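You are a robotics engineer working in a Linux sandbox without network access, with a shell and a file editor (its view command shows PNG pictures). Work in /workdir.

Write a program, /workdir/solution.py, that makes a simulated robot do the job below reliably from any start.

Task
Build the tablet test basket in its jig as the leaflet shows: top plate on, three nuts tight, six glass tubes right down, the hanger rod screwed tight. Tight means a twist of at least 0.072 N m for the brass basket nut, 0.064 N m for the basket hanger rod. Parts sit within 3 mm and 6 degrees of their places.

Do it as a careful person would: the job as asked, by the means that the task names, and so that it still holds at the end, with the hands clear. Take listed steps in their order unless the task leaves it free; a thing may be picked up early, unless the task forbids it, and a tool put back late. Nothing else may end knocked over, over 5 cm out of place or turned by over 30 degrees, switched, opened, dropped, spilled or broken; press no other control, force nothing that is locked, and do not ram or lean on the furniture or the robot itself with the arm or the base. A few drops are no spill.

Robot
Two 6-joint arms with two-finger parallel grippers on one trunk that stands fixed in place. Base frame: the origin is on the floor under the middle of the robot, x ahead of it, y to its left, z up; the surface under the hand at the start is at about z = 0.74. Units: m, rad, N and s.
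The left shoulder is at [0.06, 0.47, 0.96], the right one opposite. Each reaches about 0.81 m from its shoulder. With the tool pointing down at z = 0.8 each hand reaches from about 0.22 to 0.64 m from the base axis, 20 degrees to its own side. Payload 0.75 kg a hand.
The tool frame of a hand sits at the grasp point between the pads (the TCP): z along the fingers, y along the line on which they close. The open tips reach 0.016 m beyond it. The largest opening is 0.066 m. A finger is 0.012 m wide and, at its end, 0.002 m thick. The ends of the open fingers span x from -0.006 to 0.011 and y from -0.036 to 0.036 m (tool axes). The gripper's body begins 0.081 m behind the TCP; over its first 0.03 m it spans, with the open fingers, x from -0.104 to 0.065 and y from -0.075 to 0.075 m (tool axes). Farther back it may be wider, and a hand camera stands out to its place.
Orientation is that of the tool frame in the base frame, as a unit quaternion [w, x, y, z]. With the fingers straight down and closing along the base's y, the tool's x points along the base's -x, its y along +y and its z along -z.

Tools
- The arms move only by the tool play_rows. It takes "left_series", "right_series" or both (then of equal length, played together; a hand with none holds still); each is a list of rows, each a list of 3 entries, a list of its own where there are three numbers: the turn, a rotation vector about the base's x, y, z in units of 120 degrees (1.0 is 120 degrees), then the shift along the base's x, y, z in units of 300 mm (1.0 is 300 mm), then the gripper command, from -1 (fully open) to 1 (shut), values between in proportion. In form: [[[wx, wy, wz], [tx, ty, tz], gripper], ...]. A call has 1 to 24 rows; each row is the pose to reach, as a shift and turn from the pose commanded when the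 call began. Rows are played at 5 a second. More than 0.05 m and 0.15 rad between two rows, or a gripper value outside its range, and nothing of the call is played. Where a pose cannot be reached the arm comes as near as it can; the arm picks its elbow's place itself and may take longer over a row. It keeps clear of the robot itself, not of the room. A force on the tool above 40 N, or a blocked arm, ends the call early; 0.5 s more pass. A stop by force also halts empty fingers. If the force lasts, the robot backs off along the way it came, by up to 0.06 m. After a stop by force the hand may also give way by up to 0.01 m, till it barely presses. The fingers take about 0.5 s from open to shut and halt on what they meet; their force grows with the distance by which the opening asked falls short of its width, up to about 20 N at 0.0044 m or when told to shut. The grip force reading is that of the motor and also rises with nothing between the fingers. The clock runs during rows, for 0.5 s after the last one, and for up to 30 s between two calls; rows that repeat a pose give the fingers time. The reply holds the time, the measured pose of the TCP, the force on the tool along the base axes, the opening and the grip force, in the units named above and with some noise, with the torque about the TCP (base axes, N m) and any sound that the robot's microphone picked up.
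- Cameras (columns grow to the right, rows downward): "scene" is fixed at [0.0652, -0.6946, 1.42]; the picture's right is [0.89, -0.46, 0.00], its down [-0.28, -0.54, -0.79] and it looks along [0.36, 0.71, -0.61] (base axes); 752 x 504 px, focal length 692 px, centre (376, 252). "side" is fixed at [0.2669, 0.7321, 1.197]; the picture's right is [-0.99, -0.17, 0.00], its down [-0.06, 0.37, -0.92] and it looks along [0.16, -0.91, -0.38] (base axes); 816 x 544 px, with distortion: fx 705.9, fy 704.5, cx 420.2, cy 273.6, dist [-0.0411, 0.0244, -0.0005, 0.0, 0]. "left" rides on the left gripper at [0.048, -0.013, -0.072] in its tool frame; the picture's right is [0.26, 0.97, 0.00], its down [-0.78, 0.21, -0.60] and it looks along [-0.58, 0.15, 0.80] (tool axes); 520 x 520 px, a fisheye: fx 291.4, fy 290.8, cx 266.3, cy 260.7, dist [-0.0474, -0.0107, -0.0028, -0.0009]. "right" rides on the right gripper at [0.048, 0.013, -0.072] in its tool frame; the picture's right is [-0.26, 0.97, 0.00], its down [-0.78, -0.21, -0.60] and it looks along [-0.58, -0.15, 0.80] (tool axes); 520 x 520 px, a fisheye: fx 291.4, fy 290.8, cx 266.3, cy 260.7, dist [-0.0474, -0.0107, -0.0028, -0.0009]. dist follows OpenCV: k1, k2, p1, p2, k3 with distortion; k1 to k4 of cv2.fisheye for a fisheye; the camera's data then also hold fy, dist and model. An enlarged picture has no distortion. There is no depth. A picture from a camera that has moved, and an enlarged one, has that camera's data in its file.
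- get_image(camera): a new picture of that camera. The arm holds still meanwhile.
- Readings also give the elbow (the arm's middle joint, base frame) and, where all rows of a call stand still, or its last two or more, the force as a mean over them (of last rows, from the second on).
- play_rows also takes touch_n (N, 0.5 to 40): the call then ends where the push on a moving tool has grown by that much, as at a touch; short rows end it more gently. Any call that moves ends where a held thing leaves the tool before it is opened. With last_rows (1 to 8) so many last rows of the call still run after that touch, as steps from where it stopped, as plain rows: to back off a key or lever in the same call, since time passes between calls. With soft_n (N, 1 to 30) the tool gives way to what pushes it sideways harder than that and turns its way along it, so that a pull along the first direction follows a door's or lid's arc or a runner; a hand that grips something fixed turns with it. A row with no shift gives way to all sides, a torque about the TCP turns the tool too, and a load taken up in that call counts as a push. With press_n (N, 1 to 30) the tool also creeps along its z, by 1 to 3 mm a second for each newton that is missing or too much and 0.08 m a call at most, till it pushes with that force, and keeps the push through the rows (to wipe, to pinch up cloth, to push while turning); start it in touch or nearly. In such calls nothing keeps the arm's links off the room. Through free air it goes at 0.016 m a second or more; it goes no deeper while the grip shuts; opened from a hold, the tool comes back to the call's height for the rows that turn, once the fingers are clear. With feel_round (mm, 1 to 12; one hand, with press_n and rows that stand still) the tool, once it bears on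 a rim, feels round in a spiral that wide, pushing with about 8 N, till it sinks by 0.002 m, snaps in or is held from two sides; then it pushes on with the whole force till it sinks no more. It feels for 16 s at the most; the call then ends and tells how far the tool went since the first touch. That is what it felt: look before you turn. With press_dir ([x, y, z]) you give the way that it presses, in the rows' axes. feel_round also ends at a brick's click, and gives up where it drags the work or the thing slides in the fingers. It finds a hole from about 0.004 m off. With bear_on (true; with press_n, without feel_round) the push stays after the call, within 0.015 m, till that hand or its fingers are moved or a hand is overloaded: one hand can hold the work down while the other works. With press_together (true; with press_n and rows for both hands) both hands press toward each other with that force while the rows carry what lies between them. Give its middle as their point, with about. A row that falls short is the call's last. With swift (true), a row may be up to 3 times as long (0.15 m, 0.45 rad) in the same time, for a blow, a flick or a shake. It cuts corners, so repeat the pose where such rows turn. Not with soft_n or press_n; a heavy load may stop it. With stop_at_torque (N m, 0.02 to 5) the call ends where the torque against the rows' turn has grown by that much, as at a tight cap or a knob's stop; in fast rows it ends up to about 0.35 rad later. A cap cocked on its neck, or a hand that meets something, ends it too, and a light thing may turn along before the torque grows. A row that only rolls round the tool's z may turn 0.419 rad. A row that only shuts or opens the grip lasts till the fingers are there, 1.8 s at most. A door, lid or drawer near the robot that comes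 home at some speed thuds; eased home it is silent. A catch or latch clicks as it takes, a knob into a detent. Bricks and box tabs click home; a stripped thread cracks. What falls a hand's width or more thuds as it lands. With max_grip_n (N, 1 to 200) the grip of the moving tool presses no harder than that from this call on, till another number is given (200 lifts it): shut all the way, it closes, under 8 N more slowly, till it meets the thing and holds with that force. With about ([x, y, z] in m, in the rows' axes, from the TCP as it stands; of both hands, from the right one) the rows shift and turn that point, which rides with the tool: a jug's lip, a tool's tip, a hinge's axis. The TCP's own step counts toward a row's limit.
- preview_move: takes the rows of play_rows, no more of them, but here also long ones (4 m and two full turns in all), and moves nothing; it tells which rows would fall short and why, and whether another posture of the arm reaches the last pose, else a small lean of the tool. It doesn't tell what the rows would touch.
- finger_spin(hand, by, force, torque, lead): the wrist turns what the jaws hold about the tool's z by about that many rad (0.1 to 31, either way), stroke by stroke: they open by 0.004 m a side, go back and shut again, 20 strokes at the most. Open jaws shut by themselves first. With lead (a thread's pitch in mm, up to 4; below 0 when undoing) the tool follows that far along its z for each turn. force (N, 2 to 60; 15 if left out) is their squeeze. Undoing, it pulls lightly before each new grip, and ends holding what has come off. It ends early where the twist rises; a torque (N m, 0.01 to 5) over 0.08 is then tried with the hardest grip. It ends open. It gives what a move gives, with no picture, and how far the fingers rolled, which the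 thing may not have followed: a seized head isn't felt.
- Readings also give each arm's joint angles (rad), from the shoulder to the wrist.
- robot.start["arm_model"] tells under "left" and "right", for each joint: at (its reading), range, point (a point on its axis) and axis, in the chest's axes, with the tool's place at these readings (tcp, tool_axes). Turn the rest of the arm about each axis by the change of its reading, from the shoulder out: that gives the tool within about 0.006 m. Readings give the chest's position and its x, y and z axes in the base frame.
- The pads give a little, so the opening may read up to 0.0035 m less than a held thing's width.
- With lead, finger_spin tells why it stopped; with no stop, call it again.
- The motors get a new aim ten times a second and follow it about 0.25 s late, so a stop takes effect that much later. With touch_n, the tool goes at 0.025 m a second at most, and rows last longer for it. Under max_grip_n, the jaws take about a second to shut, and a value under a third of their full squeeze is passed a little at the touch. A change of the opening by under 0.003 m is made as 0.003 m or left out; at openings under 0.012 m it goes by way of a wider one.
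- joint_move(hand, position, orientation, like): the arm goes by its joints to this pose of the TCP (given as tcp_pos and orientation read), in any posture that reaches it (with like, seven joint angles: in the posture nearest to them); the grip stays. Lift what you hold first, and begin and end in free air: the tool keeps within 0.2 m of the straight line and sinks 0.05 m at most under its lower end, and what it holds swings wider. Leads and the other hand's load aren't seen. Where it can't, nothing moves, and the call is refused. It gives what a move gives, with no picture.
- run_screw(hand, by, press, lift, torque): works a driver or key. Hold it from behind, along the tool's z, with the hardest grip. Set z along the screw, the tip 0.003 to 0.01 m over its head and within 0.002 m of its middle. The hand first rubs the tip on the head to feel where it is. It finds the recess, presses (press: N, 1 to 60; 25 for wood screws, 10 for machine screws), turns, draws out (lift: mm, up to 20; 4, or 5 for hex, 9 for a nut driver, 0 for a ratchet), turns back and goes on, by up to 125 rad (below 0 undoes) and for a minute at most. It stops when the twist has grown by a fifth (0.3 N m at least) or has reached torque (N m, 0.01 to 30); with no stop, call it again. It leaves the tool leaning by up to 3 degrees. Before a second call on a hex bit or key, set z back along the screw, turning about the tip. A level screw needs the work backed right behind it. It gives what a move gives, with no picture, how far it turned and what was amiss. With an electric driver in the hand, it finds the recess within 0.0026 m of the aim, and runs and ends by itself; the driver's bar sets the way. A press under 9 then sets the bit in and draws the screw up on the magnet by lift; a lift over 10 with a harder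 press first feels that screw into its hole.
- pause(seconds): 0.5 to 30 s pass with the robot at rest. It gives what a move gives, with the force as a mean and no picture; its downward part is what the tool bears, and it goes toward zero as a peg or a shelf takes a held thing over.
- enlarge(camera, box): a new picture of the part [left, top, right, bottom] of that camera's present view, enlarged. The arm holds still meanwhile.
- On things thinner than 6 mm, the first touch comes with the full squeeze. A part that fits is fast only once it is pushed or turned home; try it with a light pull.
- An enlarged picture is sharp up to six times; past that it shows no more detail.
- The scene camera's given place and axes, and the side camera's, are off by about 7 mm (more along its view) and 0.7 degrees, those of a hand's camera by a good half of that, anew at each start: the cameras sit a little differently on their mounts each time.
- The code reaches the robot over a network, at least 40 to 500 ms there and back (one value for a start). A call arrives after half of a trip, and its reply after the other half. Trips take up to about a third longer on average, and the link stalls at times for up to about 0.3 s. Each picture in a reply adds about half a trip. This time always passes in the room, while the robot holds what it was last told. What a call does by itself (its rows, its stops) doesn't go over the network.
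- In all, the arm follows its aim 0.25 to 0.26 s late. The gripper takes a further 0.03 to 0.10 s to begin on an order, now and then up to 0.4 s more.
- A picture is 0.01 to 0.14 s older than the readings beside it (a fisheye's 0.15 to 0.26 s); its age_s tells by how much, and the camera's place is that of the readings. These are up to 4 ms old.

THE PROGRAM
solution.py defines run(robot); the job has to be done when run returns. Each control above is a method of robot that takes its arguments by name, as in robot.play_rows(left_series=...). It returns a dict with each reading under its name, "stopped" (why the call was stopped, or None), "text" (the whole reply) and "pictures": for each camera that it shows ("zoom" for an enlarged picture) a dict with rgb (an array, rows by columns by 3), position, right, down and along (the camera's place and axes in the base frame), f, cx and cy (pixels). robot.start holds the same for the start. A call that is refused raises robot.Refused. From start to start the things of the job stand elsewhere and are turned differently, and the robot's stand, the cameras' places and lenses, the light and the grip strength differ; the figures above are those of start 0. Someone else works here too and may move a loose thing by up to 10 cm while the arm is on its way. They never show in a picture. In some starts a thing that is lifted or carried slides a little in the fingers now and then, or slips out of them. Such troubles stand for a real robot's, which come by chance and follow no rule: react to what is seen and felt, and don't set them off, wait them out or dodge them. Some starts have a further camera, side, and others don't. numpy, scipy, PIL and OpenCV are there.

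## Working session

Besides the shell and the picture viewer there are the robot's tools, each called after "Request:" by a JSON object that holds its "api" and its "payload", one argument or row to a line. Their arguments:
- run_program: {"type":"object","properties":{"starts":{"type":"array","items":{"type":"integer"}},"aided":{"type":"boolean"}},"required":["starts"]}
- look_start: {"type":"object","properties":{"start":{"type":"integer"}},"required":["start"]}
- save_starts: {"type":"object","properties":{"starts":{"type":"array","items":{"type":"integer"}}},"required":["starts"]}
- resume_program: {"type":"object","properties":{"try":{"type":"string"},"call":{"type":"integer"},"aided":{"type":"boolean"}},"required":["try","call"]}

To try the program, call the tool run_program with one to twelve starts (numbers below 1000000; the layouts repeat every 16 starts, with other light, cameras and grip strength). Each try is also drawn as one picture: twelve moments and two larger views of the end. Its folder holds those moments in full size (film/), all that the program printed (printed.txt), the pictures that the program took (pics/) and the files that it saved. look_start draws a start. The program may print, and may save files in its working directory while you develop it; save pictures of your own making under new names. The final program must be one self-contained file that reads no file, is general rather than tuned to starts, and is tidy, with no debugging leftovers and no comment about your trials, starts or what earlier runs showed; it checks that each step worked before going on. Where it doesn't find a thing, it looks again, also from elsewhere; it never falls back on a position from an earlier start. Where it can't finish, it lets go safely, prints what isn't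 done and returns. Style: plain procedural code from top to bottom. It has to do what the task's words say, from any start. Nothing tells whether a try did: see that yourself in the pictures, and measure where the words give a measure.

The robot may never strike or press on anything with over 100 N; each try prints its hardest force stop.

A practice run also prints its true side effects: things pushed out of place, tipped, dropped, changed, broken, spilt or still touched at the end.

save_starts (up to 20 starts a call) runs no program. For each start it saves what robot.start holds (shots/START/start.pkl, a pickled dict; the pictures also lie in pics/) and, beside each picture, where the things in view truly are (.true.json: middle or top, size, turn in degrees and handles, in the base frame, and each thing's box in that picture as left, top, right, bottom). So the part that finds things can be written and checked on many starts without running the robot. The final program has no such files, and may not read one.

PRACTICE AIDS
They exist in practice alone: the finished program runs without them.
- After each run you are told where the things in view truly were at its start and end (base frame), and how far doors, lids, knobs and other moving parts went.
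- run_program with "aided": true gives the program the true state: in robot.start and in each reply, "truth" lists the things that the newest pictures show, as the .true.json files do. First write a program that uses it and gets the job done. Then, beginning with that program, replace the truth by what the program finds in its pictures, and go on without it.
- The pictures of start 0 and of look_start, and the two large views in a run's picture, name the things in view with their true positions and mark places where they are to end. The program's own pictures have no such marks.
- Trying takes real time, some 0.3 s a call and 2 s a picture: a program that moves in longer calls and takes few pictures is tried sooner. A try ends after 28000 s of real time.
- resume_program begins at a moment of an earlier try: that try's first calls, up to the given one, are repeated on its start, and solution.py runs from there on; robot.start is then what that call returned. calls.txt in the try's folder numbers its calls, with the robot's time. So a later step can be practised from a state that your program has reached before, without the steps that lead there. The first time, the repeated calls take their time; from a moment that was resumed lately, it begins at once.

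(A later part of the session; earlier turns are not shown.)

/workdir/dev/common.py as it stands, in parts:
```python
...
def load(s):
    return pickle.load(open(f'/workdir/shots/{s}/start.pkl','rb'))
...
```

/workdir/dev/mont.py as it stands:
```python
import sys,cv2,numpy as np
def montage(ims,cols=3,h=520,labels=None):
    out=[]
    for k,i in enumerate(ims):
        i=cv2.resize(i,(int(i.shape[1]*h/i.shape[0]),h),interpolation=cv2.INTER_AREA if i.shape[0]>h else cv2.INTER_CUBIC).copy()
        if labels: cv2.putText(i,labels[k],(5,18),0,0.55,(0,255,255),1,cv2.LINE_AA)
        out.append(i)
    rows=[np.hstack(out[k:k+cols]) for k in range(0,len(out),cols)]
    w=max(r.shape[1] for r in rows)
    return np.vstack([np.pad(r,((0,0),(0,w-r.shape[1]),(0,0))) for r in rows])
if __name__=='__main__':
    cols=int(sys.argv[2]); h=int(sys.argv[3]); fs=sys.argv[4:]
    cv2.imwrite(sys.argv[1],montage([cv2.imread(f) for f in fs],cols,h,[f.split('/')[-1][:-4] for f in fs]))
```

```bash
cd /workdir; cat runs/006*/printed.txt
```

```text
time: 1.2
left_tcp_pos: [0.4173, 0.1543, 0.9748]
left_orientation: [0.034, 0.338, 0.941, -0.013]
left_wrist_force: [-4.6, 3.4, -1.3]
left_torque: [0.09, 0.1, 0.02]
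left_width: 0.0659
left_grasp_force: 0.0
left_joint angles: [0.724, 0.375, 0.0, 1.34, 0.0, 1.353, 0.033]
left_elbow: [0.1843, 0.361, 1.2171]
right_tcp_pos: [0.3503, -0.0533, 0.9922]
right_orientation: [-0.003, -0.002, 1.0, -0.006]
right_wrist_force: [-1.0, -2.3, -1.4]
right_torque: [0.05, 0.01, 0.02]
right_width: 0.0659
right_grasp_force: 0.0
right_joint angles: [0.963, 0.564, 0.0, 0.972, -0.002, 1.618, 0.958]
right_elbow: [0.18, -0.297, 1.1821]
chest position: [0.0002, -0.0001, 0.9599]
chest axes: [[1.0, 0.0, 0.0], [0.0, 1.0, 0.0], [0.0, 0.0, 1.0]]
pause 2.2 [-1.9  3.5 -5.6] [-3.8  7.4  7.2  0.9  9.7  4.7] [-2.2, 2.5, -0.7]
pause 3.3 [-1.8  3.3 -5.5] [-3.8  7.4  6.2  0.9  7.7  4.7] [-3.1, 2.0, -0.2]
pause 4.3 [-1.7  3.1 -5.5] [-3.8  7.4  6.2  0.9  7.7  4.7] [-2.8, 3.1, -1.0]
pause 5.4 [-1.6  3.  -5.5] [-3.8  7.4  6.2  0.9  7.7  4.7] [-2.2, 2.4, -1.0]
pause 6.5 [-1.7  2.7 -5.4] [-3.8  7.4  6.2  0.9  7.7  4.7] [-2.2, 1.7, -0.8]
pause 7.5 [-1.7  2.6 -5.4] [-1.8  9.4  4.2  0.9  7.7  4.7] [-3.2, 2.1, 0.9]
pause3 11.1 [-1.5  2.2 -5.6] [-1.8  9.4  4.2  0.9  7.7  4.7] [-1.9, 2.1, 0.4]
pause3 14.6 [-1.4  2.2 -6. ] [-1.8 10.4  2.2  0.9  6.7  4.7] [-1.2, 1.6, 0.5]
pause3 18.2 [-1.3  2.  -6.2] [-1.8 10.4  2.2  0.9  6.7  4.7] [-1.7, 1.1, 0.5]
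still 18.9 [-1.3  2.  -6.3] [-1.8 10.4  2.2  0.9  6.7  4.7] [-0.2, 1.9, 1.2]
still 19.7 [-1.3  1.9 -6.3] [-1.8 10.4  2.2  0.9  6.7  4.7] [-1.7, 1.2, 0.3]
still 20.5 [-1.3  1.9 -6.4] [-1.8 10.4  2.2  0.9  6.7  4.7] [-1.0, 1.0, 1.1]
still 21.2 [-1.2  1.9 -6.4] [-1.8 10.4  2.2  0.9  6.7  4.7] [-1.0, 1.1, 0.6]
still 22.0 [-1.2  1.9 -6.5] [-1.8 10.4  2.2  0.9  6.7  4.7] [-0.4, 0.7, 0.0]
still 22.8 [-1.1  1.7 -6.5] [-1.8 12.4  2.2  0.9  6.7  4.7] [0.1, 1.2, -0.1]
step0 23.6 [-1.6  1.7 -6.5] [-1.1 11.   4.3  0.8  6.   5.4] [-1.3, 0.7, 1.3]
step0 24.3 [-2.1  1.6 -6.5] [-0.4  9.7  6.4  0.7  5.3  6.2] [-2.8, 3.1, -0.9]
step0 25.1 [-2.3  1.3 -6.6] [ 0.4 10.4  6.5  0.6  4.5  6.9] [-4.5, 3.9, -2.3]
step0 25.9 [-2.1  0.8 -6.7] [ 1.1 11.   5.6  0.6  3.8  4.6] [-5.0, 4.0, -2.3]
step0 26.6 [-2.5  0.7 -6.6] [1.8 9.7 5.7 0.5 3.  5.4] [-4.7, 3.7, -2.0]
step0 27.4 [-2.8  0.7 -6.5] [2.5 8.3 7.8 0.4 2.3 6.1] [-4.0, 4.1, -1.1]
step0 28.2 [-3.5  0.7 -6. ] [3.2 7.  7.9 0.3 4.5 6.8] [-5.2, 5.0, -1.4]
step0 28.9 [-2.7  0.5 -6.1] [1.9 8.6 5.  0.3 3.8 5.5] [-3.9, 5.0, -1.6]
step0 29.7 [-3.   0.4 -5.9] [2.6 7.3 7.1 0.2 3.  6.3] [-3.7, 4.1, -1.5]
step0 30.5 [-2.8  1.  -6. ] [2.4 5.9 7.2 0.1 2.3 5. ] [-5.4, 4.6, -2.1]
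step0 31.2 [-3.1  0.9 -5.9] [3.1 6.6 9.3 0.  1.5 5.7] [-5.5, 3.9, -2.4]
step0 32.0 [-3.2  1.4 -6.3] [ 1.8  5.2 11.5 -0.   2.7  4.4] [-4.2, 4.0, -0.9]
step0 32.8 [-3.6  1.3 -6.2] [ 2.5  5.8 12.6 -0.1  1.9  5.1] [-4.4, 3.5, -1.7]
step0 33.5 [-3.4  1.8 -6.1] [ 1.2  4.5 14.7 -0.2  1.2  4.9] [-4.6, 2.5, -1.7]
step1 34.3 [-3.3  1.2 -6. ] [ 2.   5.7 10.9 -0.3  1.9  5.7] [-5.2, 4.3, -1.1]
step1 35.1 [-3.2  0.6 -6.1] [ 2.8  7.9  9.  -0.3  2.5  6.5] [-5.4, 4.5, -1.1]
step1 35.8 [-3.1  0.1 -6.1] [ 3.6  9.   7.2 -0.4  3.2  7.3] [-3.1, 3.1, -1.4]
step1 36.6 [-2.5  0.2 -6.3] [ 2.4 10.2  3.3 -0.5  5.9  6.2] [-4.9, 3.0, -1.5]
step1 37.4 [-2.   0.2 -6.3] [ 2.2 11.4  1.4 -0.6  6.5  5. ] [-2.6, 2.2, -1.6]
step1 38.1 [-1.3  0.6 -6.1] [ 1.  12.6 -0.4 -0.7  7.2  3.8] [0.3, -1.3, 1.1]
step1 38.9 [-1.3  0.2 -6.3] [ 1.9 13.8 -2.2 -0.8  7.9  4.6] [-0.8, -0.5, 0.8]
step1 39.7 [-1.   0.2 -6.3] [ 0.7 14.9 -4.1 -0.8  8.5  4.5] [-0.4, -0.8, 0.0]
step1 40.4 [-1.  -0.2 -6.5] [ 1.5 16.1 -3.9 -0.9  9.2  5.3] [1.0, -2.3, 2.6]
step1 41.2 [-1.2 -0.5 -6.8] [ 2.3 17.3 -5.7 -1.   9.8  6.1] [2.3, -2.3, 2.1]
step1 42.0 [-1.  -0.8 -7.1] [ 3.1 18.5 -7.6 -1.1 10.5  7. ] [2.1, -1.9, 1.1]
step1 42.7 [-1.1 -1.1 -7.3] [ 3.9 19.6 -7.4 -1.2 11.1  7.8] [1.4, -1.1, 1.5]
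step1 43.5 [-1.  -0.8 -8.3] [ 2.8 20.8 -6.2 -1.3  9.8  6.6] [2.4, -2.6, 1.6]
step1 44.3 [-1.  -1.2 -8.5] [ 3.6 22.  -8.  -1.3 10.4  7.5] [2.5, -1.5, 2.1]
step2 45.0 [-0.8 -1.2 -7.5] [ 3.6 21.  -9.2 -1.3  9.6  5.5] [1.6, -2.4, 0.5]
step2 45.8 [-1.2 -1.  -7.8] [ 3.6 20.  -6.4 -1.3  8.8  5.5] [1.4, -1.8, 2.1]
step2 46.6 [-1.6 -0.5 -8.5] [ 3.6 19.  -2.5 -1.3  6.   5.5] [2.8, -2.0, 2.4]
step2 47.4 [-0.7  0.1 -6.9] [ 2.6 17.9 -5.6 -1.3  9.1  3.4] [1.7, -2.1, 2.3]
step2 48.1 [-1.   0.3 -7.5] [ 2.6 16.7 -1.6 -1.3  6.2  3.4] [1.6, -2.6, 2.7]
step2 48.9 [-0.9  0.3 -5.9] [ 0.6 15.6 -5.5 -1.3 10.3  3.4] [2.2, -2.6, 1.2]
step2 49.6 [-0.9  0.3 -5.1] [ 0.6 14.4 -4.4 -1.3  9.4  3.4] [2.5, -1.7, 1.7]
step2 50.4 [-0.7  0.2 -3.8] [ 0.6 13.1 -8.2 -1.3 12.5  3.4] [1.0, -2.7, 1.9]
step2 51.2 [-0.7  0.1 -3.2] [ 0.6 11.8 -7.  -1.3 11.5  3.4] [0.5, -0.5, 1.9]
step2 52.0 [-1.3  0.7 -3.8] [ 0.6 10.5 -3.7 -1.3 10.6  3.4] [1.3, -0.9, 1.8]
step2 52.7 [-0.8  0.4 -2.8] [ 0.6  9.2 -6.3 -1.3  9.6  3.4] [-0.8, -0.2, 2.2]
step2 53.5 [-0.6  0.2 -1.4] [ 0.6  7.8 -6.9 -1.3 10.6  3.4] [0.6, -1.0, 1.1]
step2 54.3 [-1.   0.4 -2.4] [ 0.6  6.3 -3.5 -1.3  7.6  3.4] [-0.1, -0.1, 2.6]
step2 55.0 [-0.6  0.2 -1.2] [ 0.6  6.8 -6.  -1.3 11.5  3.4] [1.0, 0.5, 2.8]
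pause 56.1 [-0.7  0.3 -1.6] [ 0.6  6.8 -6.  -1.3 11.5  3.4] [0.4, 0.4, 1.7]
pause 57.1 [-1.3  0.4 -1.8] [ 0.6  6.8 -6.  -1.3  9.5  3.4] [1.4, -0.2, 2.2]
pause 58.2 [-1.3  0.5 -2.1] [ 0.6  6.8 -4.  -1.3  9.5  3.4] [0.5, -0.7, 2.1]
pause 59.3 [-1.2  0.7 -2.5] [ 0.6  6.8 -4.  -1.3  9.5  3.4] [0.8, 0.1, 1.4]
pause 60.3 [-1.3  0.7 -2.8] [ 0.6  6.8 -2.  -1.3  9.5  3.4] [0.8, 0.1, 0.3]
pause 61.4 [-1.4  0.8 -3.1] [ 0.6  8.8 -2.  -1.3  9.5  3.4] [-0.8, -0.5, 2.1]
```

```bash
cd /workdir/dev; cat > v0.py <<'E'
import numpy as np, cv2, json
from scipy.spatial.transform import Rotation as Rot
from scipy import ndimage
def rv(w): return cv2.Rodrigues(np.asarray(w,float))[0]
def ortho(M):
    u,_,v=np.linalg.svd(M); return u@v
def frame(R,p):
    T=np.eye(4); T[:3,:3]=R; T[:3,3]=p; return T
def inv(T): return frame(T[:3,:3].T,-T[:3,:3].T@T[:3,3])
def app(T,P): return np.asarray(P)@T[:3,:3].T+T[:3,3]
def camera(d):
    c=dict(d); c['T']=frame(ortho(np.array([d['right'],d['down'],d['along']]).T),d['position'])
    c.setdefault('fy',c['f']); c.setdefault('model','pinhole')
    return c
def loadpic(f):
    d=json.load(open(f.replace('.png','.json'))); d['rgb']=cv2.imread(f)[:,:,::-1].copy(); return camera(d)
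def project(c,P):
    x,y,z=P[...,0],P[...,1],P[...,2]
    if c['model']=='fisheye':
        r=np.hypot(x,y)+1e-12; t=np.arctan2(r,z); k=c['dist']; t2=t*t
        s=t*(1+t2*(k[0]+t2*(k[1]+t2*(k[2]+t2*k[3]))))/r; x,y=x*s,y*s
    else:
        z=np.maximum(z,1e-4); x,y=x/z,y/z
        if c['model']=='radial':
            k1,k2,p1,p2,k3=c['dist']; r2=x*x+y*y; s=1+r2*(k1+r2*(k2+r2*k3))
            x,y=x*s+2*p1*x*y+p2*(r2+2*x*x),y*s+p1*(r2+2*y*y)+2*p2*x*y
    return np.stack([c['f']*x+c['cx']-0.5,c['fy']*y+c['cy']-0.5],-1)
def rays(c,uv):
    uv=np.asarray(uv,float); x=(uv[...,0]+0.5-c['cx'])/c['f']; y=(uv[...,1]+0.5-c['cy'])/c['fy']
    if c['model']=='fisheye':
        r=np.hypot(x,y)+1e-12; t=r.copy(); k=c['dist']
        for _ in range(8):
            t2=np.minimum(t*t,2.2); t=r/(1+t2*(k[0]+t2*(k[1]+t2*(k[2]+t2*k[3]))))
        return np.stack([x/r*np.sin(t),y/r*np.sin(t),np.cos(t)],-1)
    if c['model']=='radial':
        k1,k2,p1,p2,k3=c['dist']; a,b=x,y
        for _ in range(6):
            r2=a*a+b*b; s=1+r2*(k1+r2*(k2+r2*k3))
            a,b=(x-2*p1*a*b-p2*(r2+2*a*a))/s,(y-p1*(r2+2*b*b)-2*p2*a*b)/s
        x,y=a,b
    d=np.stack([x,y,np.ones_like(x)],-1); return d/np.linalg.norm(d,axis=-1,keepdims=True)
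E
python3 - <<'E'
import cv2
for n,f,box in [('a','002',(120,30,660,500)),('b','005',(140,30,670,520)),('c','006',(60,60,760,510))]:
    im=cv2.imread(f'/workdir/runs/003_start0/pics/{f}_zoom.png')
    x0,y0,x1,y1=box; k=2.5 if n!='c' else 2
    im=cv2.resize(im[y0:y1,x0:x1],None,fx=k,fy=k,interpolation=cv2.INTER_CUBIC)
    im=(255*(im/255.)**0.7).astype('uint8')
    cv2.imwrite(f'/workdir/dev/{n}.png',im)
E
```

```text
(no output)
```

View /workdir/dev/b.png

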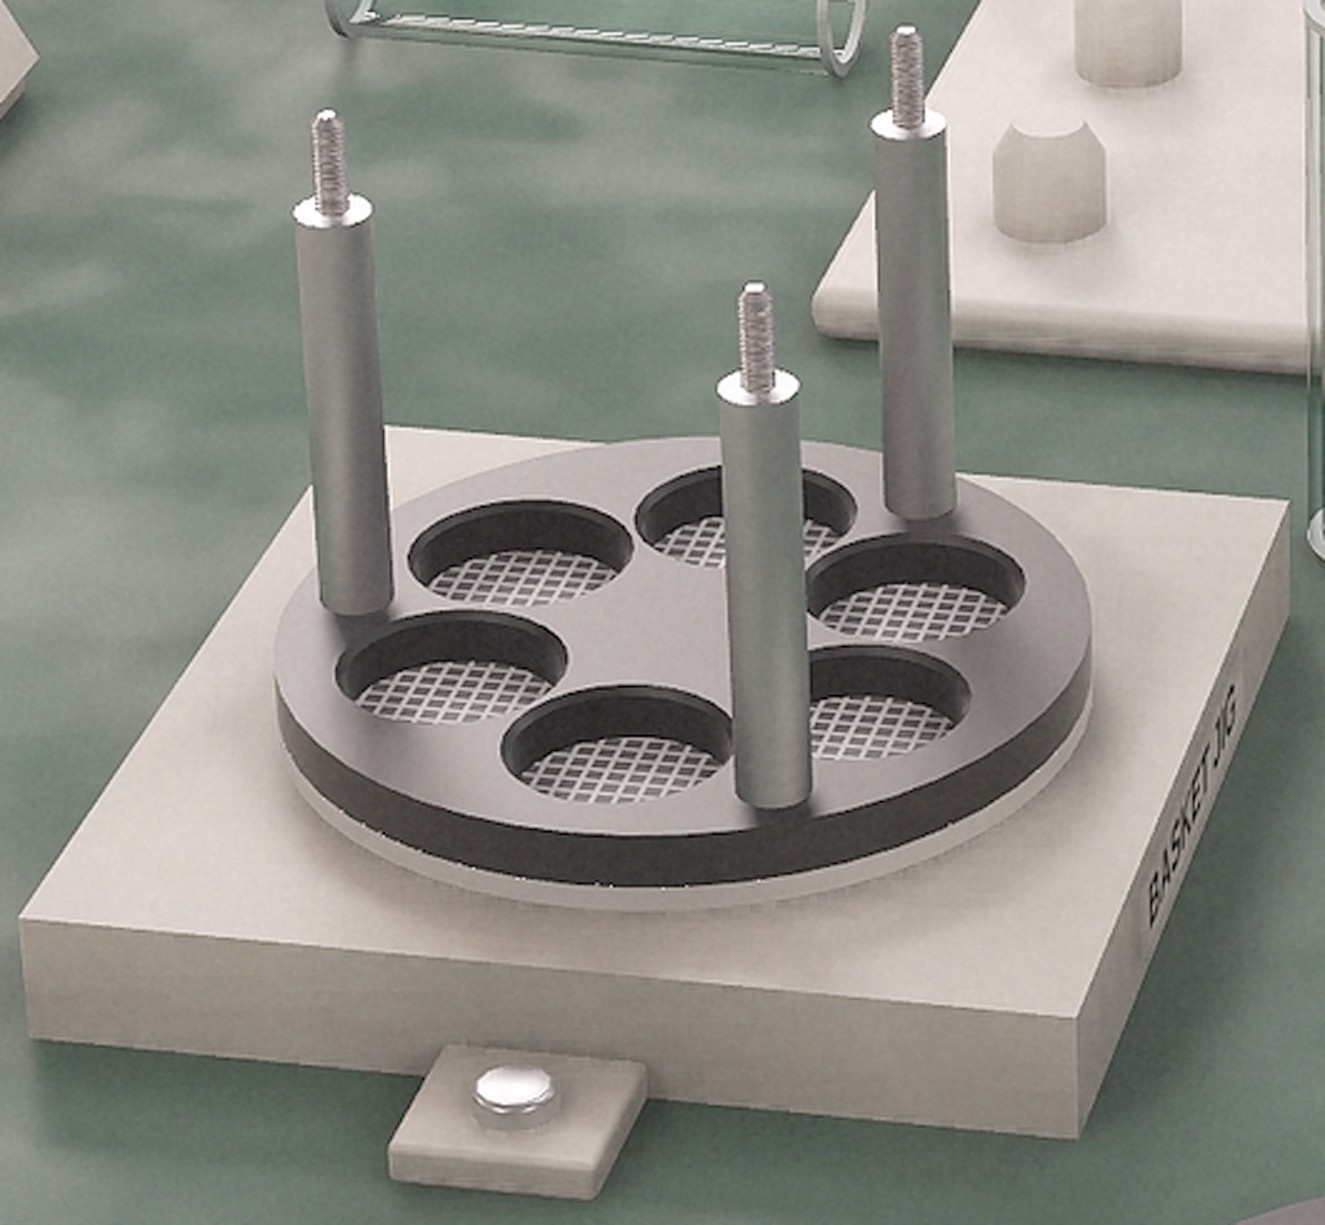

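```bash
cd /workdir/dev; cat > v1.py <<'E'
from v0 import *
def rim(eye,x,y,z,r,n=40,arc=(0,180)):
    """points of a circle; arc: degrees away from the side that faces the eye"""
    b=np.arctan2(eye[1]-y,eye[0]-x); a=arc[0]+(np.arange(n//2)+0.5)/(n//2)*(arc[1]-arc[0]); a=b+np.radians(np.r_[a,-a])
    N=np.stack([np.cos(a),np.sin(a),0*a],1)
    return np.array([x,y,z])+r*N, np.stack([-N[:,1],N[:,0],0*a],1)
def sides(eye,x,y,r,z0,z1,n=8):
    d=np.array([eye[0]-x,eye[1]-y]); b=np.arctan2(d[1],d[0]); w=np.arccos(min(r/np.linalg.norm(d),1))
    z=z0+(np.arange(n)+0.5)/n*(z1-z0)
    P=np.vstack([np.stack([x+r*np.cos(b+s*w)+0*z,y+r*np.sin(b+s*w)+0*z,z],1) for s in(1,-1)])
    T=np.zeros_like(P); T[:n,2]=1; T[n:,2]=-1
    return P,T
def line(a,b,n=20):
    a,b=np.array(a,float),np.array(b,float); t=(np.arange(n)+0.5)[:,None]/n
    return a+t*(b-a), np.tile((b-a)/np.linalg.norm(b-a),(n,1))
def hidden(eye,P,drums,m=0.0003):
    D=eye-P; out=np.zeros(len(P),bool)
    for x,y,r,z0,z1,holes in drums:
        ta=(z0+m-P[:,2])/D[:,2]; tb=(z1-m-P[:,2])/D[:,2]
        lo=np.maximum(np.minimum(ta,tb),0); hi=np.minimum(np.maximum(ta,tb),1)
        q=P[:,:2]-[x,y]; t=np.clip(-(q*D[:,:2]).sum(1)/(D[:,:2]**2).sum(1),lo,hi)
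        hit=(lo<hi)&(np.linalg.norm(q+t[:,None]*D[:,:2],axis=1)<r-m)
        for hx,hy,hr in holes:
            q=P[:,:2]-[hx,hy]
            hit&=~((np.linalg.norm(q+lo[:,None]*D[:,:2],axis=1)<hr+m)&(np.linalg.norm(q+hi[:,None]*D[:,:2],axis=1)<hr+m))
        out|=hit
    return out
def prep(c):
    if 'img' not in c: c['img']=cv2.GaussianBlur(np.sqrt(c['rgb'].astype(np.float32)/255),(0,0),0.7)
    return c['img']
def search(c,uv,nrm,w):
    img=prep(c); s=np.arange(-w-1,w+1.01,0.5); tan=nrm[:,::-1]*[1,-1]
    prof=0
    for o in(-1,0,1):
        g=(uv[:,None]+s[None,:,None]*nrm[:,None]+o*tan[:,None]).astype(np.float32)
        prof=prof+cv2.remap(img,g[...,0],g[...,1],cv2.INTER_LINEAR,borderMode=cv2.BORDER_REPLICATE)/3
    d=np.linalg.norm(prof[:,2:]-prof[:,:-2],axis=2); s=s[1:-1]
    pk=(d[:,1:-1]>=d[:,:-2])&(d[:,1:-1]>d[:,2:])
    sc=np.where(pk,d[:,1:-1]*np.exp(-0.5*(s[1:-1]/(0.7*w))**2),0); k=sc.argmax(1)+1; i=np.arange(len(uv))
    a,b,e=d[i,k-1],d[i,k],d[i,k+1]
    off=s[k]+0.25*(a-e)/np.minimum(a-2*b+e,-1e-9)
    return off,np.where(sc.max(1)>0,b,0)
def fit(views,model,x0,steps,widths=(8,5,3,2,2),verbose=False,prior=None):
    """model(x,k)->(Pcam,Tcam,visible) for view k"""
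    x=np.array(x0,float); steps=np.array(steps,float)
    for w in widths:
        obs=[]
        for k,c in enumerate(views):
            P,T,vis=model(x,k); uv=project(c,P); t=project(c,P+T*1e-4)-uv; t/=np.linalg.norm(t,axis=1,keepdims=True)+1e-12
            n=t[:,::-1]*[1,-1]; H,W=c['rgb'].shape[:2]
            off,st=search(c,uv,n,w)
            ok=vis&(uv[:,0]>3)&(uv[:,0]<W-4)&(uv[:,1]>3)&(uv[:,1]<H-4)&(st>0.012)
            obs.append((uv+off[:,None]*n,n,ok,np.minimum(st/0.06,1)))
        def res(x): return np.concatenate([((project(c,model(x,k)[0])-o[0])*o[1]).sum(1)[o[2]] for k,(c,o) in enumerate(zip(views,obs))])
        wt=np.concatenate([o[3][o[2]] for o in obs])
        r0=res(x); J=np.stack([(res(x+np.eye(len(x))[i]*steps[i]*0.01)-r0)/0.01 for i in range(len(x))],1)
        d=np.zeros(len(x))
        for it in range(6):
            r=r0+J@d; sg=max(w*0.6*0.7**it,0.35); W=wt/(1+(r/sg)**2)**2
            A=J.T@(W[:,None]*J)+np.eye(len(x))*0.1; d=d-np.linalg.solve(A,J.T@(W*r)+0.1*d)
        x=x+d*steps
        if verbose: print(w,len(r),np.median(np.abs(r)).round(3),(np.abs(r)<0.7).mean().round(2))
    return x,r,obs,np.sqrt(np.diag(np.linalg.inv(A)))*steps*0.3
def draw(c,P,vis,k=2,im=None,col=(0,0,255)):
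    if im is None: im=cv2.resize((255*(c['rgb'][:,:,::-1]/255.)**0.7).astype('uint8'),None,fx=k,fy=k,interpolation=cv2.INTER_CUBIC)
    for p in project(c,P[vis]):
        if np.abs(p).max()<5000: cv2.circle(im,(int(((p[0]+0.5)*k-0.5)*16),int(((p[1]+0.5)*k-0.5)*16)),20,col,-1,cv2.LINE_AA,4)
    return im
E
cat > g1.py <<'E'
from v1 import *
from scipy.optimize import least_squares
np.set_printoptions(precision=5,suppress=True,linewidth=200)
c=loadpic('../runs/003_start0/pics/005_zoom.png')
pts=np.array([(20,918),(1076,1017),(1288,501),(33,1038),(1080,1137),(1290,618),(327,113),(755,286),(906,31),(333,211),(759,386),(909,124),(355,600),(773,791),(921,505)])/2.5+[140,30]
def pm(g):
    a,hj,Rp,z1,z2,z3=g
    po=[(Rp*np.cos(t),Rp*np.sin(t)) for t in np.radians([0,120,240])]
    return np.array([(a,a,0),(-a,a,0),(-a,-a,0),(a,a,-hj),(-a,a,-hj),(-a,-a,-hj)]+[(*p,z) for z in(z3,z2,z1) for p in po])
T0=inv(c['T'])@frame(np.eye(3),[0.492,-0.02,0.756])
def f(x):
    T=T0@frame(rv(x[:3]),x[3:6]); return np.r_[(project(c,app(T,pm(x[6:])))-pts).ravel(),x[3:6]*20]
r=least_squares(f,[0]*6+[0.062,0.016,0.041,0.01,0.063,0.075]); print(r.x,np.abs(r.fun).max())
E
python3 g1.py
```

```text
[ 0.00571 -0.0021   0.00385  0.00349  0.0027  -0.00276  0.06207  0.01622  0.0412   0.00978  0.06225  0.07489] 1.0757448426311385
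```

```bash
cd /workdir; python3 dev/mont.py dev/m.png 5 330 $(ls runs/005_start12/pics/0[0-9][0-9]_left.png | sed -n 2,11p) $(ls runs/005_start7/pics/0[0-9][0-9]_right.png | sed -n 2,11p)
```

```text
(no output)
```

View /workdir/dev/m.png

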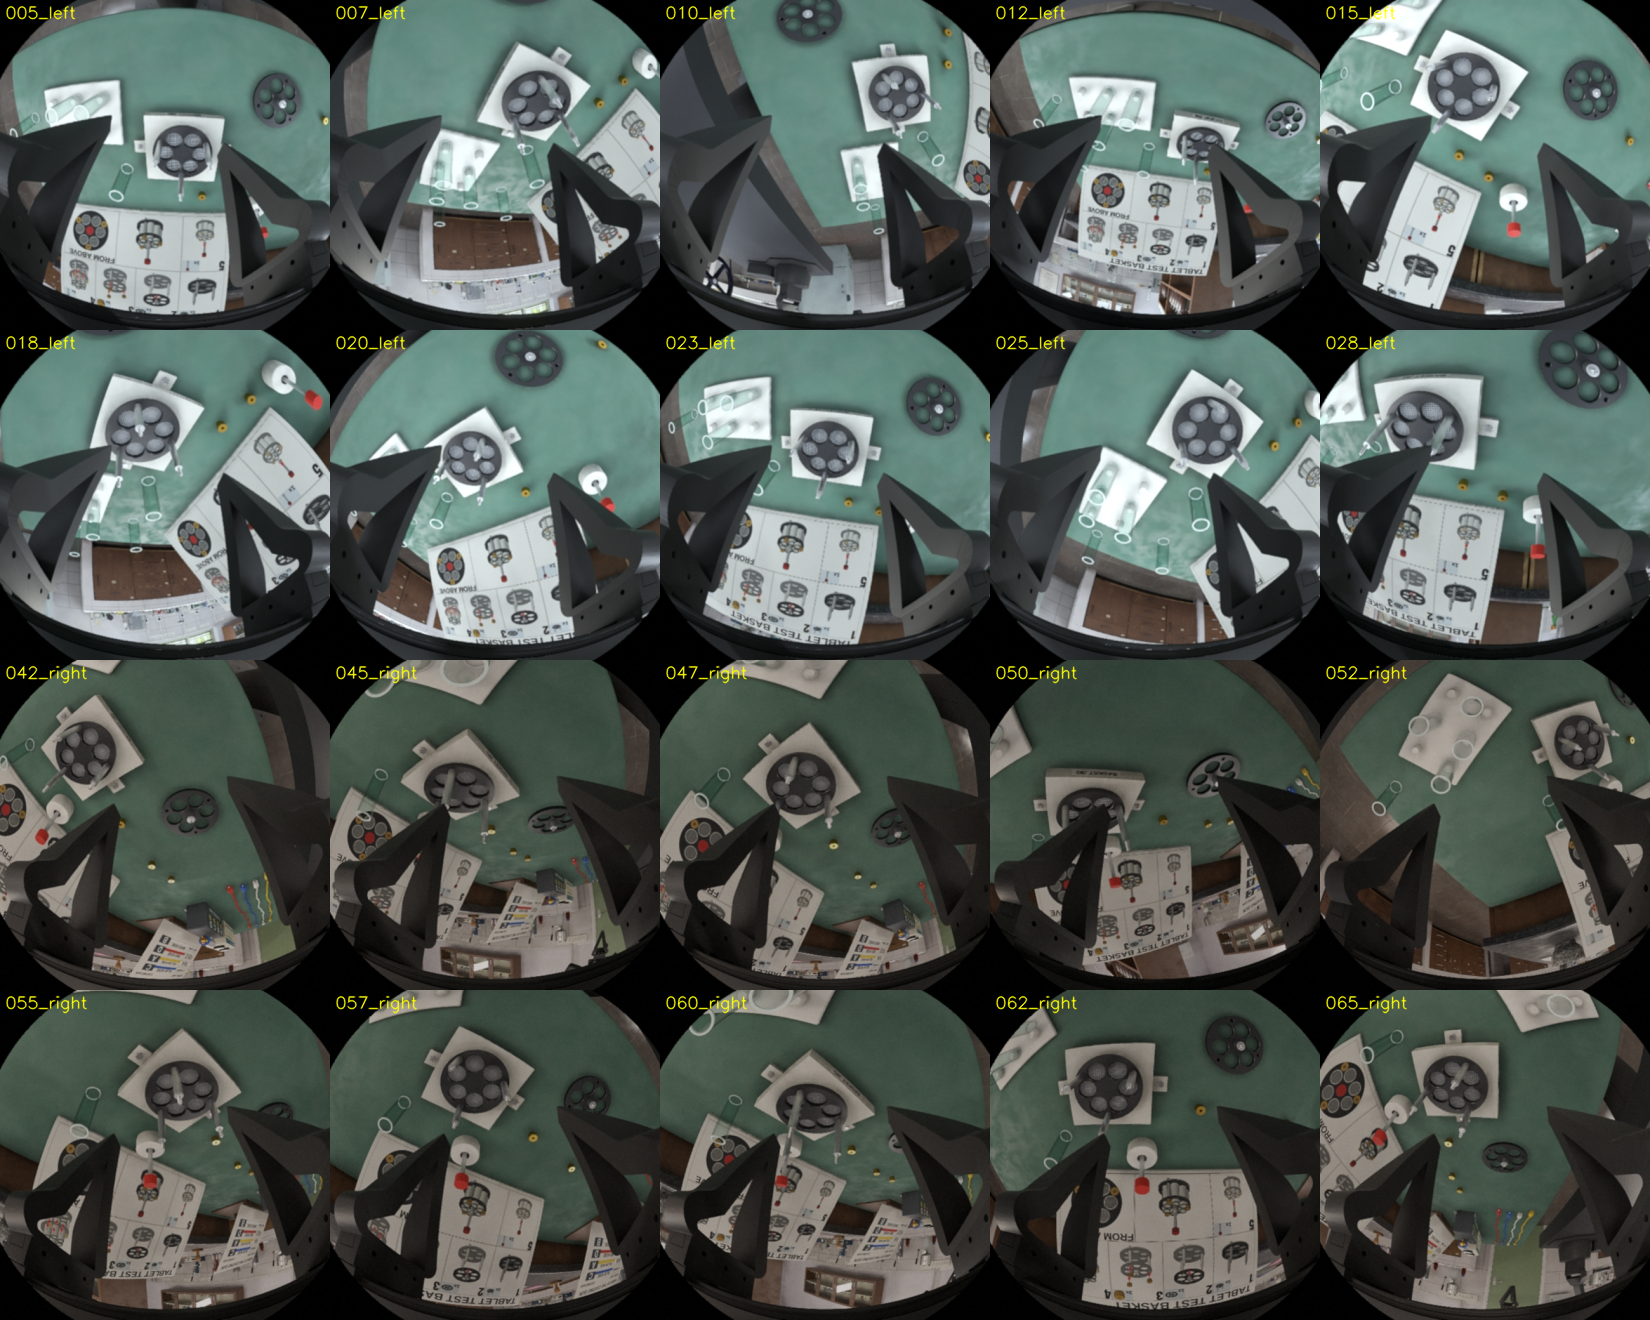

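```bash
cd /workdir/dev; cat > g2.py <<'E'
from v1 import *
np.set_printoptions(precision=5,suppress=True,linewidth=200)
names='hj Rp zb0 zb1 Rb zs zt rp rs Rh rh rh2 zm'.split()
g0=[0.016,0.041,0.003,0.0098,0.049,0.0623,0.075,0.0045,0.002,0.0285,0.0135,0.0125,0.0035]
def frame_edges(eye,g):
    hj,Rp,zb0,zb1,Rb,zs,zt,rp,rs,Rh,rh,rh2,zm=g; a=0.062
    E=[]; C=[(a,a),(-a,a),(-a,-a),(a,-a)]; V=[]
    for i in range(4):
        p,q=C[i],C[(i+1)%4]; nrm=(np.array(p)+q)/2/a
        E.append(line((*p,0),(*q,0),24)); V+=[True]*24
        E.append(line((*p,-hj),(*q,-hj),24)); V+=[eye[:2]@nrm>a+0.01 and not(i in(0,2) and 8<j<16) for j in range(24)]
    drums=[(0,0,Rb,0,zb1,[(Rh*np.cos(t),Rh*np.sin(t),rh) for t in np.radians(np.arange(30,390,60))])]
    E.append(rim(eye,0,0,zb1,Rb,80)); E.append(rim(eye,0,0,zb0,Rb,40,(0,75)))
    for t in np.radians([0,120,240]):
        x,y=Rp*np.cos(t),Rp*np.sin(t)
        E+=[sides(eye,x,y,rp,zb1,zs,14),rim(eye,x,y,zs,rp,12),sides(eye,x,y,rs,zs+0.003,zt-0.002,4),rim(eye,x,y,zt,0.001,2,(150,180))]
        drums+=[(x,y,rp,zb1,zs,[]),(x,y,rs,zs,zt,[])]
    for t in np.radians(np.arange(30,390,60)):
        E.append(rim(eye,Rh*np.cos(t),Rh*np.sin(t),zb1,rh,30))
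        E.append(rim(eye,Rh*np.cos(t),Rh*np.sin(t),zm,rh2,12,(120,180)))
    P=np.vstack([e[0] for e in E]); T=np.vstack([e[1] for e in E])
    vis=~hidden(eye,P,drums); vis[:len(V)]&=V
    return P,T,vis
if __name__=='__main__':
    views=[loadpic(f) for f in('../runs/003_start0/pics/005_zoom.png','../runs/003_start0/pics/002_zoom.png')]
    W=frame(np.eye(3),[0.492,-0.02,0.756]); T0=[inv(c['T'])@W for c in views]
    def pose(x,k): return T0[k]@frame(rv(x[6*k:6*k+3]),x[6*k+3:6*k+6])
    def model(x,k):
        T=pose(x,k); P,D,vis=frame_edges(inv(T)[:3,3],x[12:]); return app(T,P),D@T[:3,:3].T,vis
    from scipy.optimize import least_squares
    x=np.r_[0.00571,-0.0021,0.00385,0.00349,0.0027,-0.00276,np.zeros(6),g0]
    pts=np.array([(128,229),(449,128),(648,337),(308,460),(281,56),(505,63),(393,179)]); a=0.062
    X=np.array([(-a,a,0),(a,a,0),(a,-a,0),(-a,-a,0),(-.0205,.0355,.075),(.041,0,.075),(-.0205,-.0355,.075)])
    x[6:12]=least_squares(lambda y:(project(views[1],app(T0[1]@frame(rv(y[:3]),y[3:]),X))-pts).ravel(),np.zeros(6)).x
    x,r,obs,sd=fit(views,model,x,([0.01]*3+[0.001]*3)*2+[0.001]*len(g0),widths=(4,3,2,2,2),verbose=True)
    for n,v,s in zip(names,x[12:],sd[12:]): print(n,round(v*1e3,2),round(s*1e3,3))
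    print(x[:12])
    P,_,vis=model(x,0); cv2.imwrite('m.png',draw(views[0],P,vis))
E
python3 g2.py
```

```text
4 1206 0.122 0.87
3 1200 0.107 0.91
2 1196 0.102 0.93
2 1196 0.101 0.93
2 1195 0.102 0.93
hj 15.99 0.025
Rp 40.96 0.014
zb0 3.04 0.024
zb1 9.97 0.015
Rb 48.89 0.014
zs 61.95 0.029
zt 74.5 0.045
rp 4.5 0.009
rs 1.84 0.017
Rh 28.46 0.012
rh 13.77 0.009
rh2 12.99 0.072
zm 3.17 0.062
[ 0.00144 -0.00354  0.00324  0.00278  0.00564 -0.00069 -0.00002  0.00893  0.00175 -0.01126 -0.00141 -0.00354]
```

View /workdir/dev/m.png

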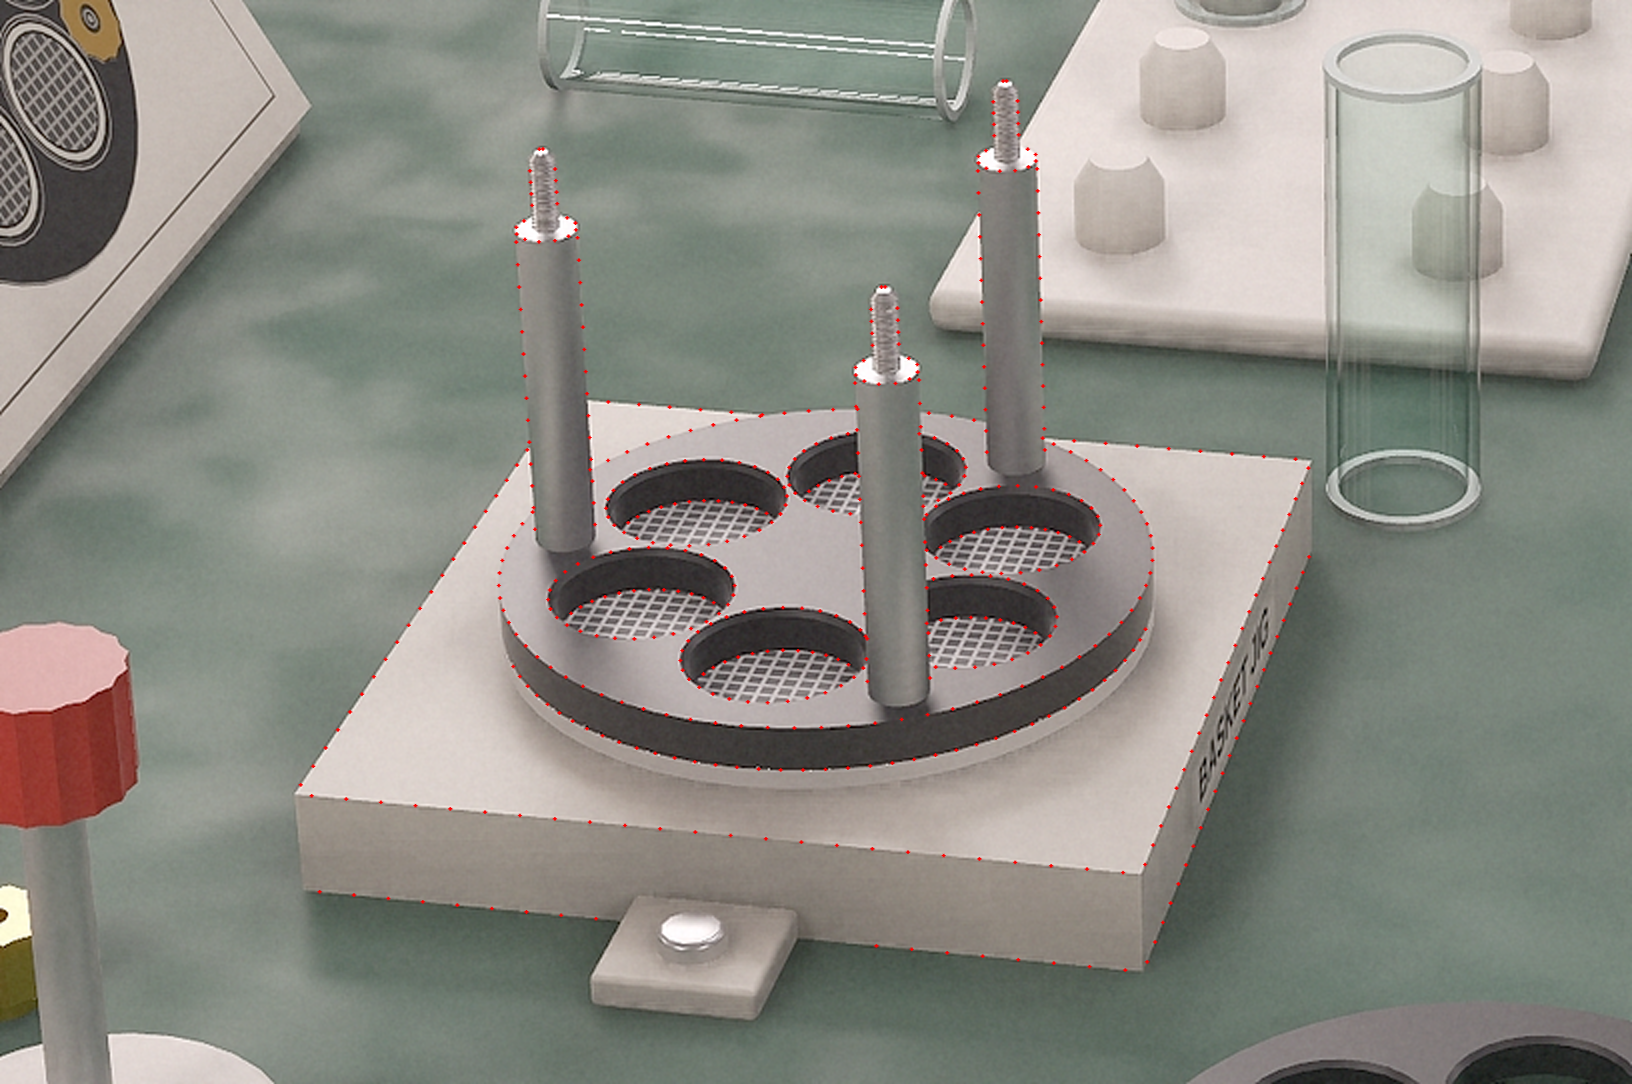

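```bash
cd /workdir/dev; cat > g3.py <<'E'
from g2 import *
from scipy.optimize import least_squares
PIC='../runs/003_start0/pics/'
W=frame(np.eye(3),[0.492,-0.02,0.756])
xs=np.array([ 0.00144,-0.00354,0.00324,0.00278,0.00564,-0.00069,-0.00002,0.00893,0.00175,-0.01126,-0.00141,-0.00354])
def cw(c,k): return inv(c['T'])@W@frame(rv(xs[6*k:6*k+3]),xs[6*k+3:6*k+6])@inv(W)
def job(files,cams,edges,names,g0,p0,yaw,out,widths=(12,8,5,3,2,2)):
    views=[loadpic(PIC+f+'_zoom.png') for f in files]; C=[cw(c,k) for c,k in zip(views,cams)]
    n=len(views)
    def model(x,k):
        T=C[k]@frame(rv([0,0,x[3*k+2]]),[x[3*k],x[3*k+1],0.74]); P,D,vis=edges(inv(T)[:3,3],x[3*n:]); return app(T,P),D@T[:3,:3].T,vis
    x=np.r_[[p0[0],p0[1],yaw]*n,g0]
    x,*_=fit(views,model,x,[0.001,0.001,0.01]*n+[1e-6]*len(g0),widths=widths)
    x,r,obs,sd=fit(views,model,x,[0.001,0.001,0.01]*n+[0.001]*len(g0),widths=(6,4,3,2,2))
    print(out,x[:3*n],np.median(abs(r)),{a:round(v*1e3,2) for a,v in zip(names.split(),x[3*n:].tolist())})
    P,_,vis=model(x,0); cv2.imwrite(out+'.png',draw(views[0],P,vis))
def cat(E,eye,drums):
    P=np.vstack([e[0] for e in E]); T=np.vstack([e[1] for e in E]); return P,T,~hidden(eye,P,drums)
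def plate(eye,g):
    t,R,rh,rh2,rs,rb,zb,rst,zt=g
    hs=[(.0285*np.cos(a),.0285*np.sin(a)) for a in np.radians(np.arange(30,390,60))]
    E=[rim(eye,0,0,t,R,80),rim(eye,0,0,0,R,40,(0,80)),sides(eye,0,0,rb,t+.001,zb-.001),rim(eye,0,0,zb,rb-0.0002,12,(110,180)),sides(eye,0,0,rst,zb+.001,zt-.002,4),rim(eye,0,0,zt,0.001,2,(150,180))]
    for h in hs: E+=[rim(eye,*h,t,rh,30),rim(eye,*h,0,rh2,12,(120,180))]
    for a in np.radians([0,120,240]): E+=[rim(eye,.041*np.cos(a),.041*np.sin(a),t,rs,16)]
    return cat(E,eye,[(0,0,R,0,t,[(*h,rh) for h in hs]),(0,0,rb,t,zb,[]),(0,0,rst,zb,zt,[])])
job(['006','003'],[0,1],plate,'t R rh rh2 rs rb zb rst zt',[.007,.049,.0138,.013,.0033,.007,.018,.0025,.024],(0.372,0.099),np.radians(-9),'a')
def nut(eye,g):
    r,z1,z0,r0,rh=g
    E=[rim(eye,0,0,z1,r,48),sides(eye,0,0,r,z0+.001,z1-.001),rim(eye,0,0,0,r0,16,(0,70)),rim(eye,0,0,z1,rh,12)]
    return cat(E,eye,[(0,0,r-.0005,z0,z1,[])])
for p in [(0.605,0.151),(0.59,0.212)]:
    job(['007'],[0],nut,'r z1 z0 r0 rh',[.0072,.013,.003,.0065,.002],p,0,'b')
def rod(eye,g):
    rk,z1,z0,rr,R,zs,rh=g
    E=[rim(eye,0,0,z1,rk,48),sides(eye,0,0,rk,z0+.001,z1-.001),rim(eye,0,0,z0,rk,24,(0,70)),sides(eye,0,0,rr,.028,z0,20),sides(eye,0,0,R,.002,zs-.003),rim(eye,0,0,0,R,30,(0,80)),rim(eye,0,0,zs,rh,30)]
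    return cat(E,eye,[(0,0,rk-.0005,z0,z1,[]),(0,0,rr,0,z0,[])])
job(['007','004'],[0,1],rod,'rk z1 z0 rr R zs rh',[.0108,.095,.079,.004,.026,.026,.008],(0.544,0.142),0,'c')
def tube(eye,g):
    r,ri,h=g
    E=[rim(eye,0,0,h,r,24,(100,180)),rim(eye,0,0,h,ri,24,(0,80)),sides(eye,0,0,r,.003,h-.003,20),rim(eye,0,0,0,r,24,(0,80))]
    return cat(E,eye,[])
job(['005'],[0],tube,'r ri h',[.012,.0105,.0775],(0.419,-0.103),0,'d',widths=(6,4,2))
E
python3 g3.py; python3 mont.py m.png 2 640 a.png b.png c.png d.png
```

```text
a [ 0.37246  0.09909 -0.14963  0.37247  0.09935 -0.1495 ] 0.14896790110152439 {'t': 6.44, 'R': 48.94, 'rh': 13.59, 'rh2': 13.71, 'rs': 3.32, 'rb': 6.98, 'zb': 18.3, 'rst': 2.49, 'zt': 23.19}
b [0.60475 0.15102 0.     ] 0.2759758023491933 {'r': 7.71, 'z1': 12.98, 'z0': 3.0, 'r0': 6.4, 'rh': 2.25}
b [ 0.58955  0.21188 -0.     ] 0.31546080371598145 {'r': 7.78, 'z1': 13.01, 'z0': 3.0, 'r0': 6.35, 'rh': 2.25}
c [ 0.54416  0.14198 -0.       0.54407  0.14204  0.     ] 0.1953804033160384 {'rk': 10.83, 'z1': 94.9, 'z0': 79.06, 'rr': 3.98, 'R': 25.97, 'zs': 25.98, 'rh': 8.69}
d [ 0.41838 -0.10467  0.     ] 0.20458206535415074 {'r': 11.58, 'ri': 11.47, 'h': 76.16}
```

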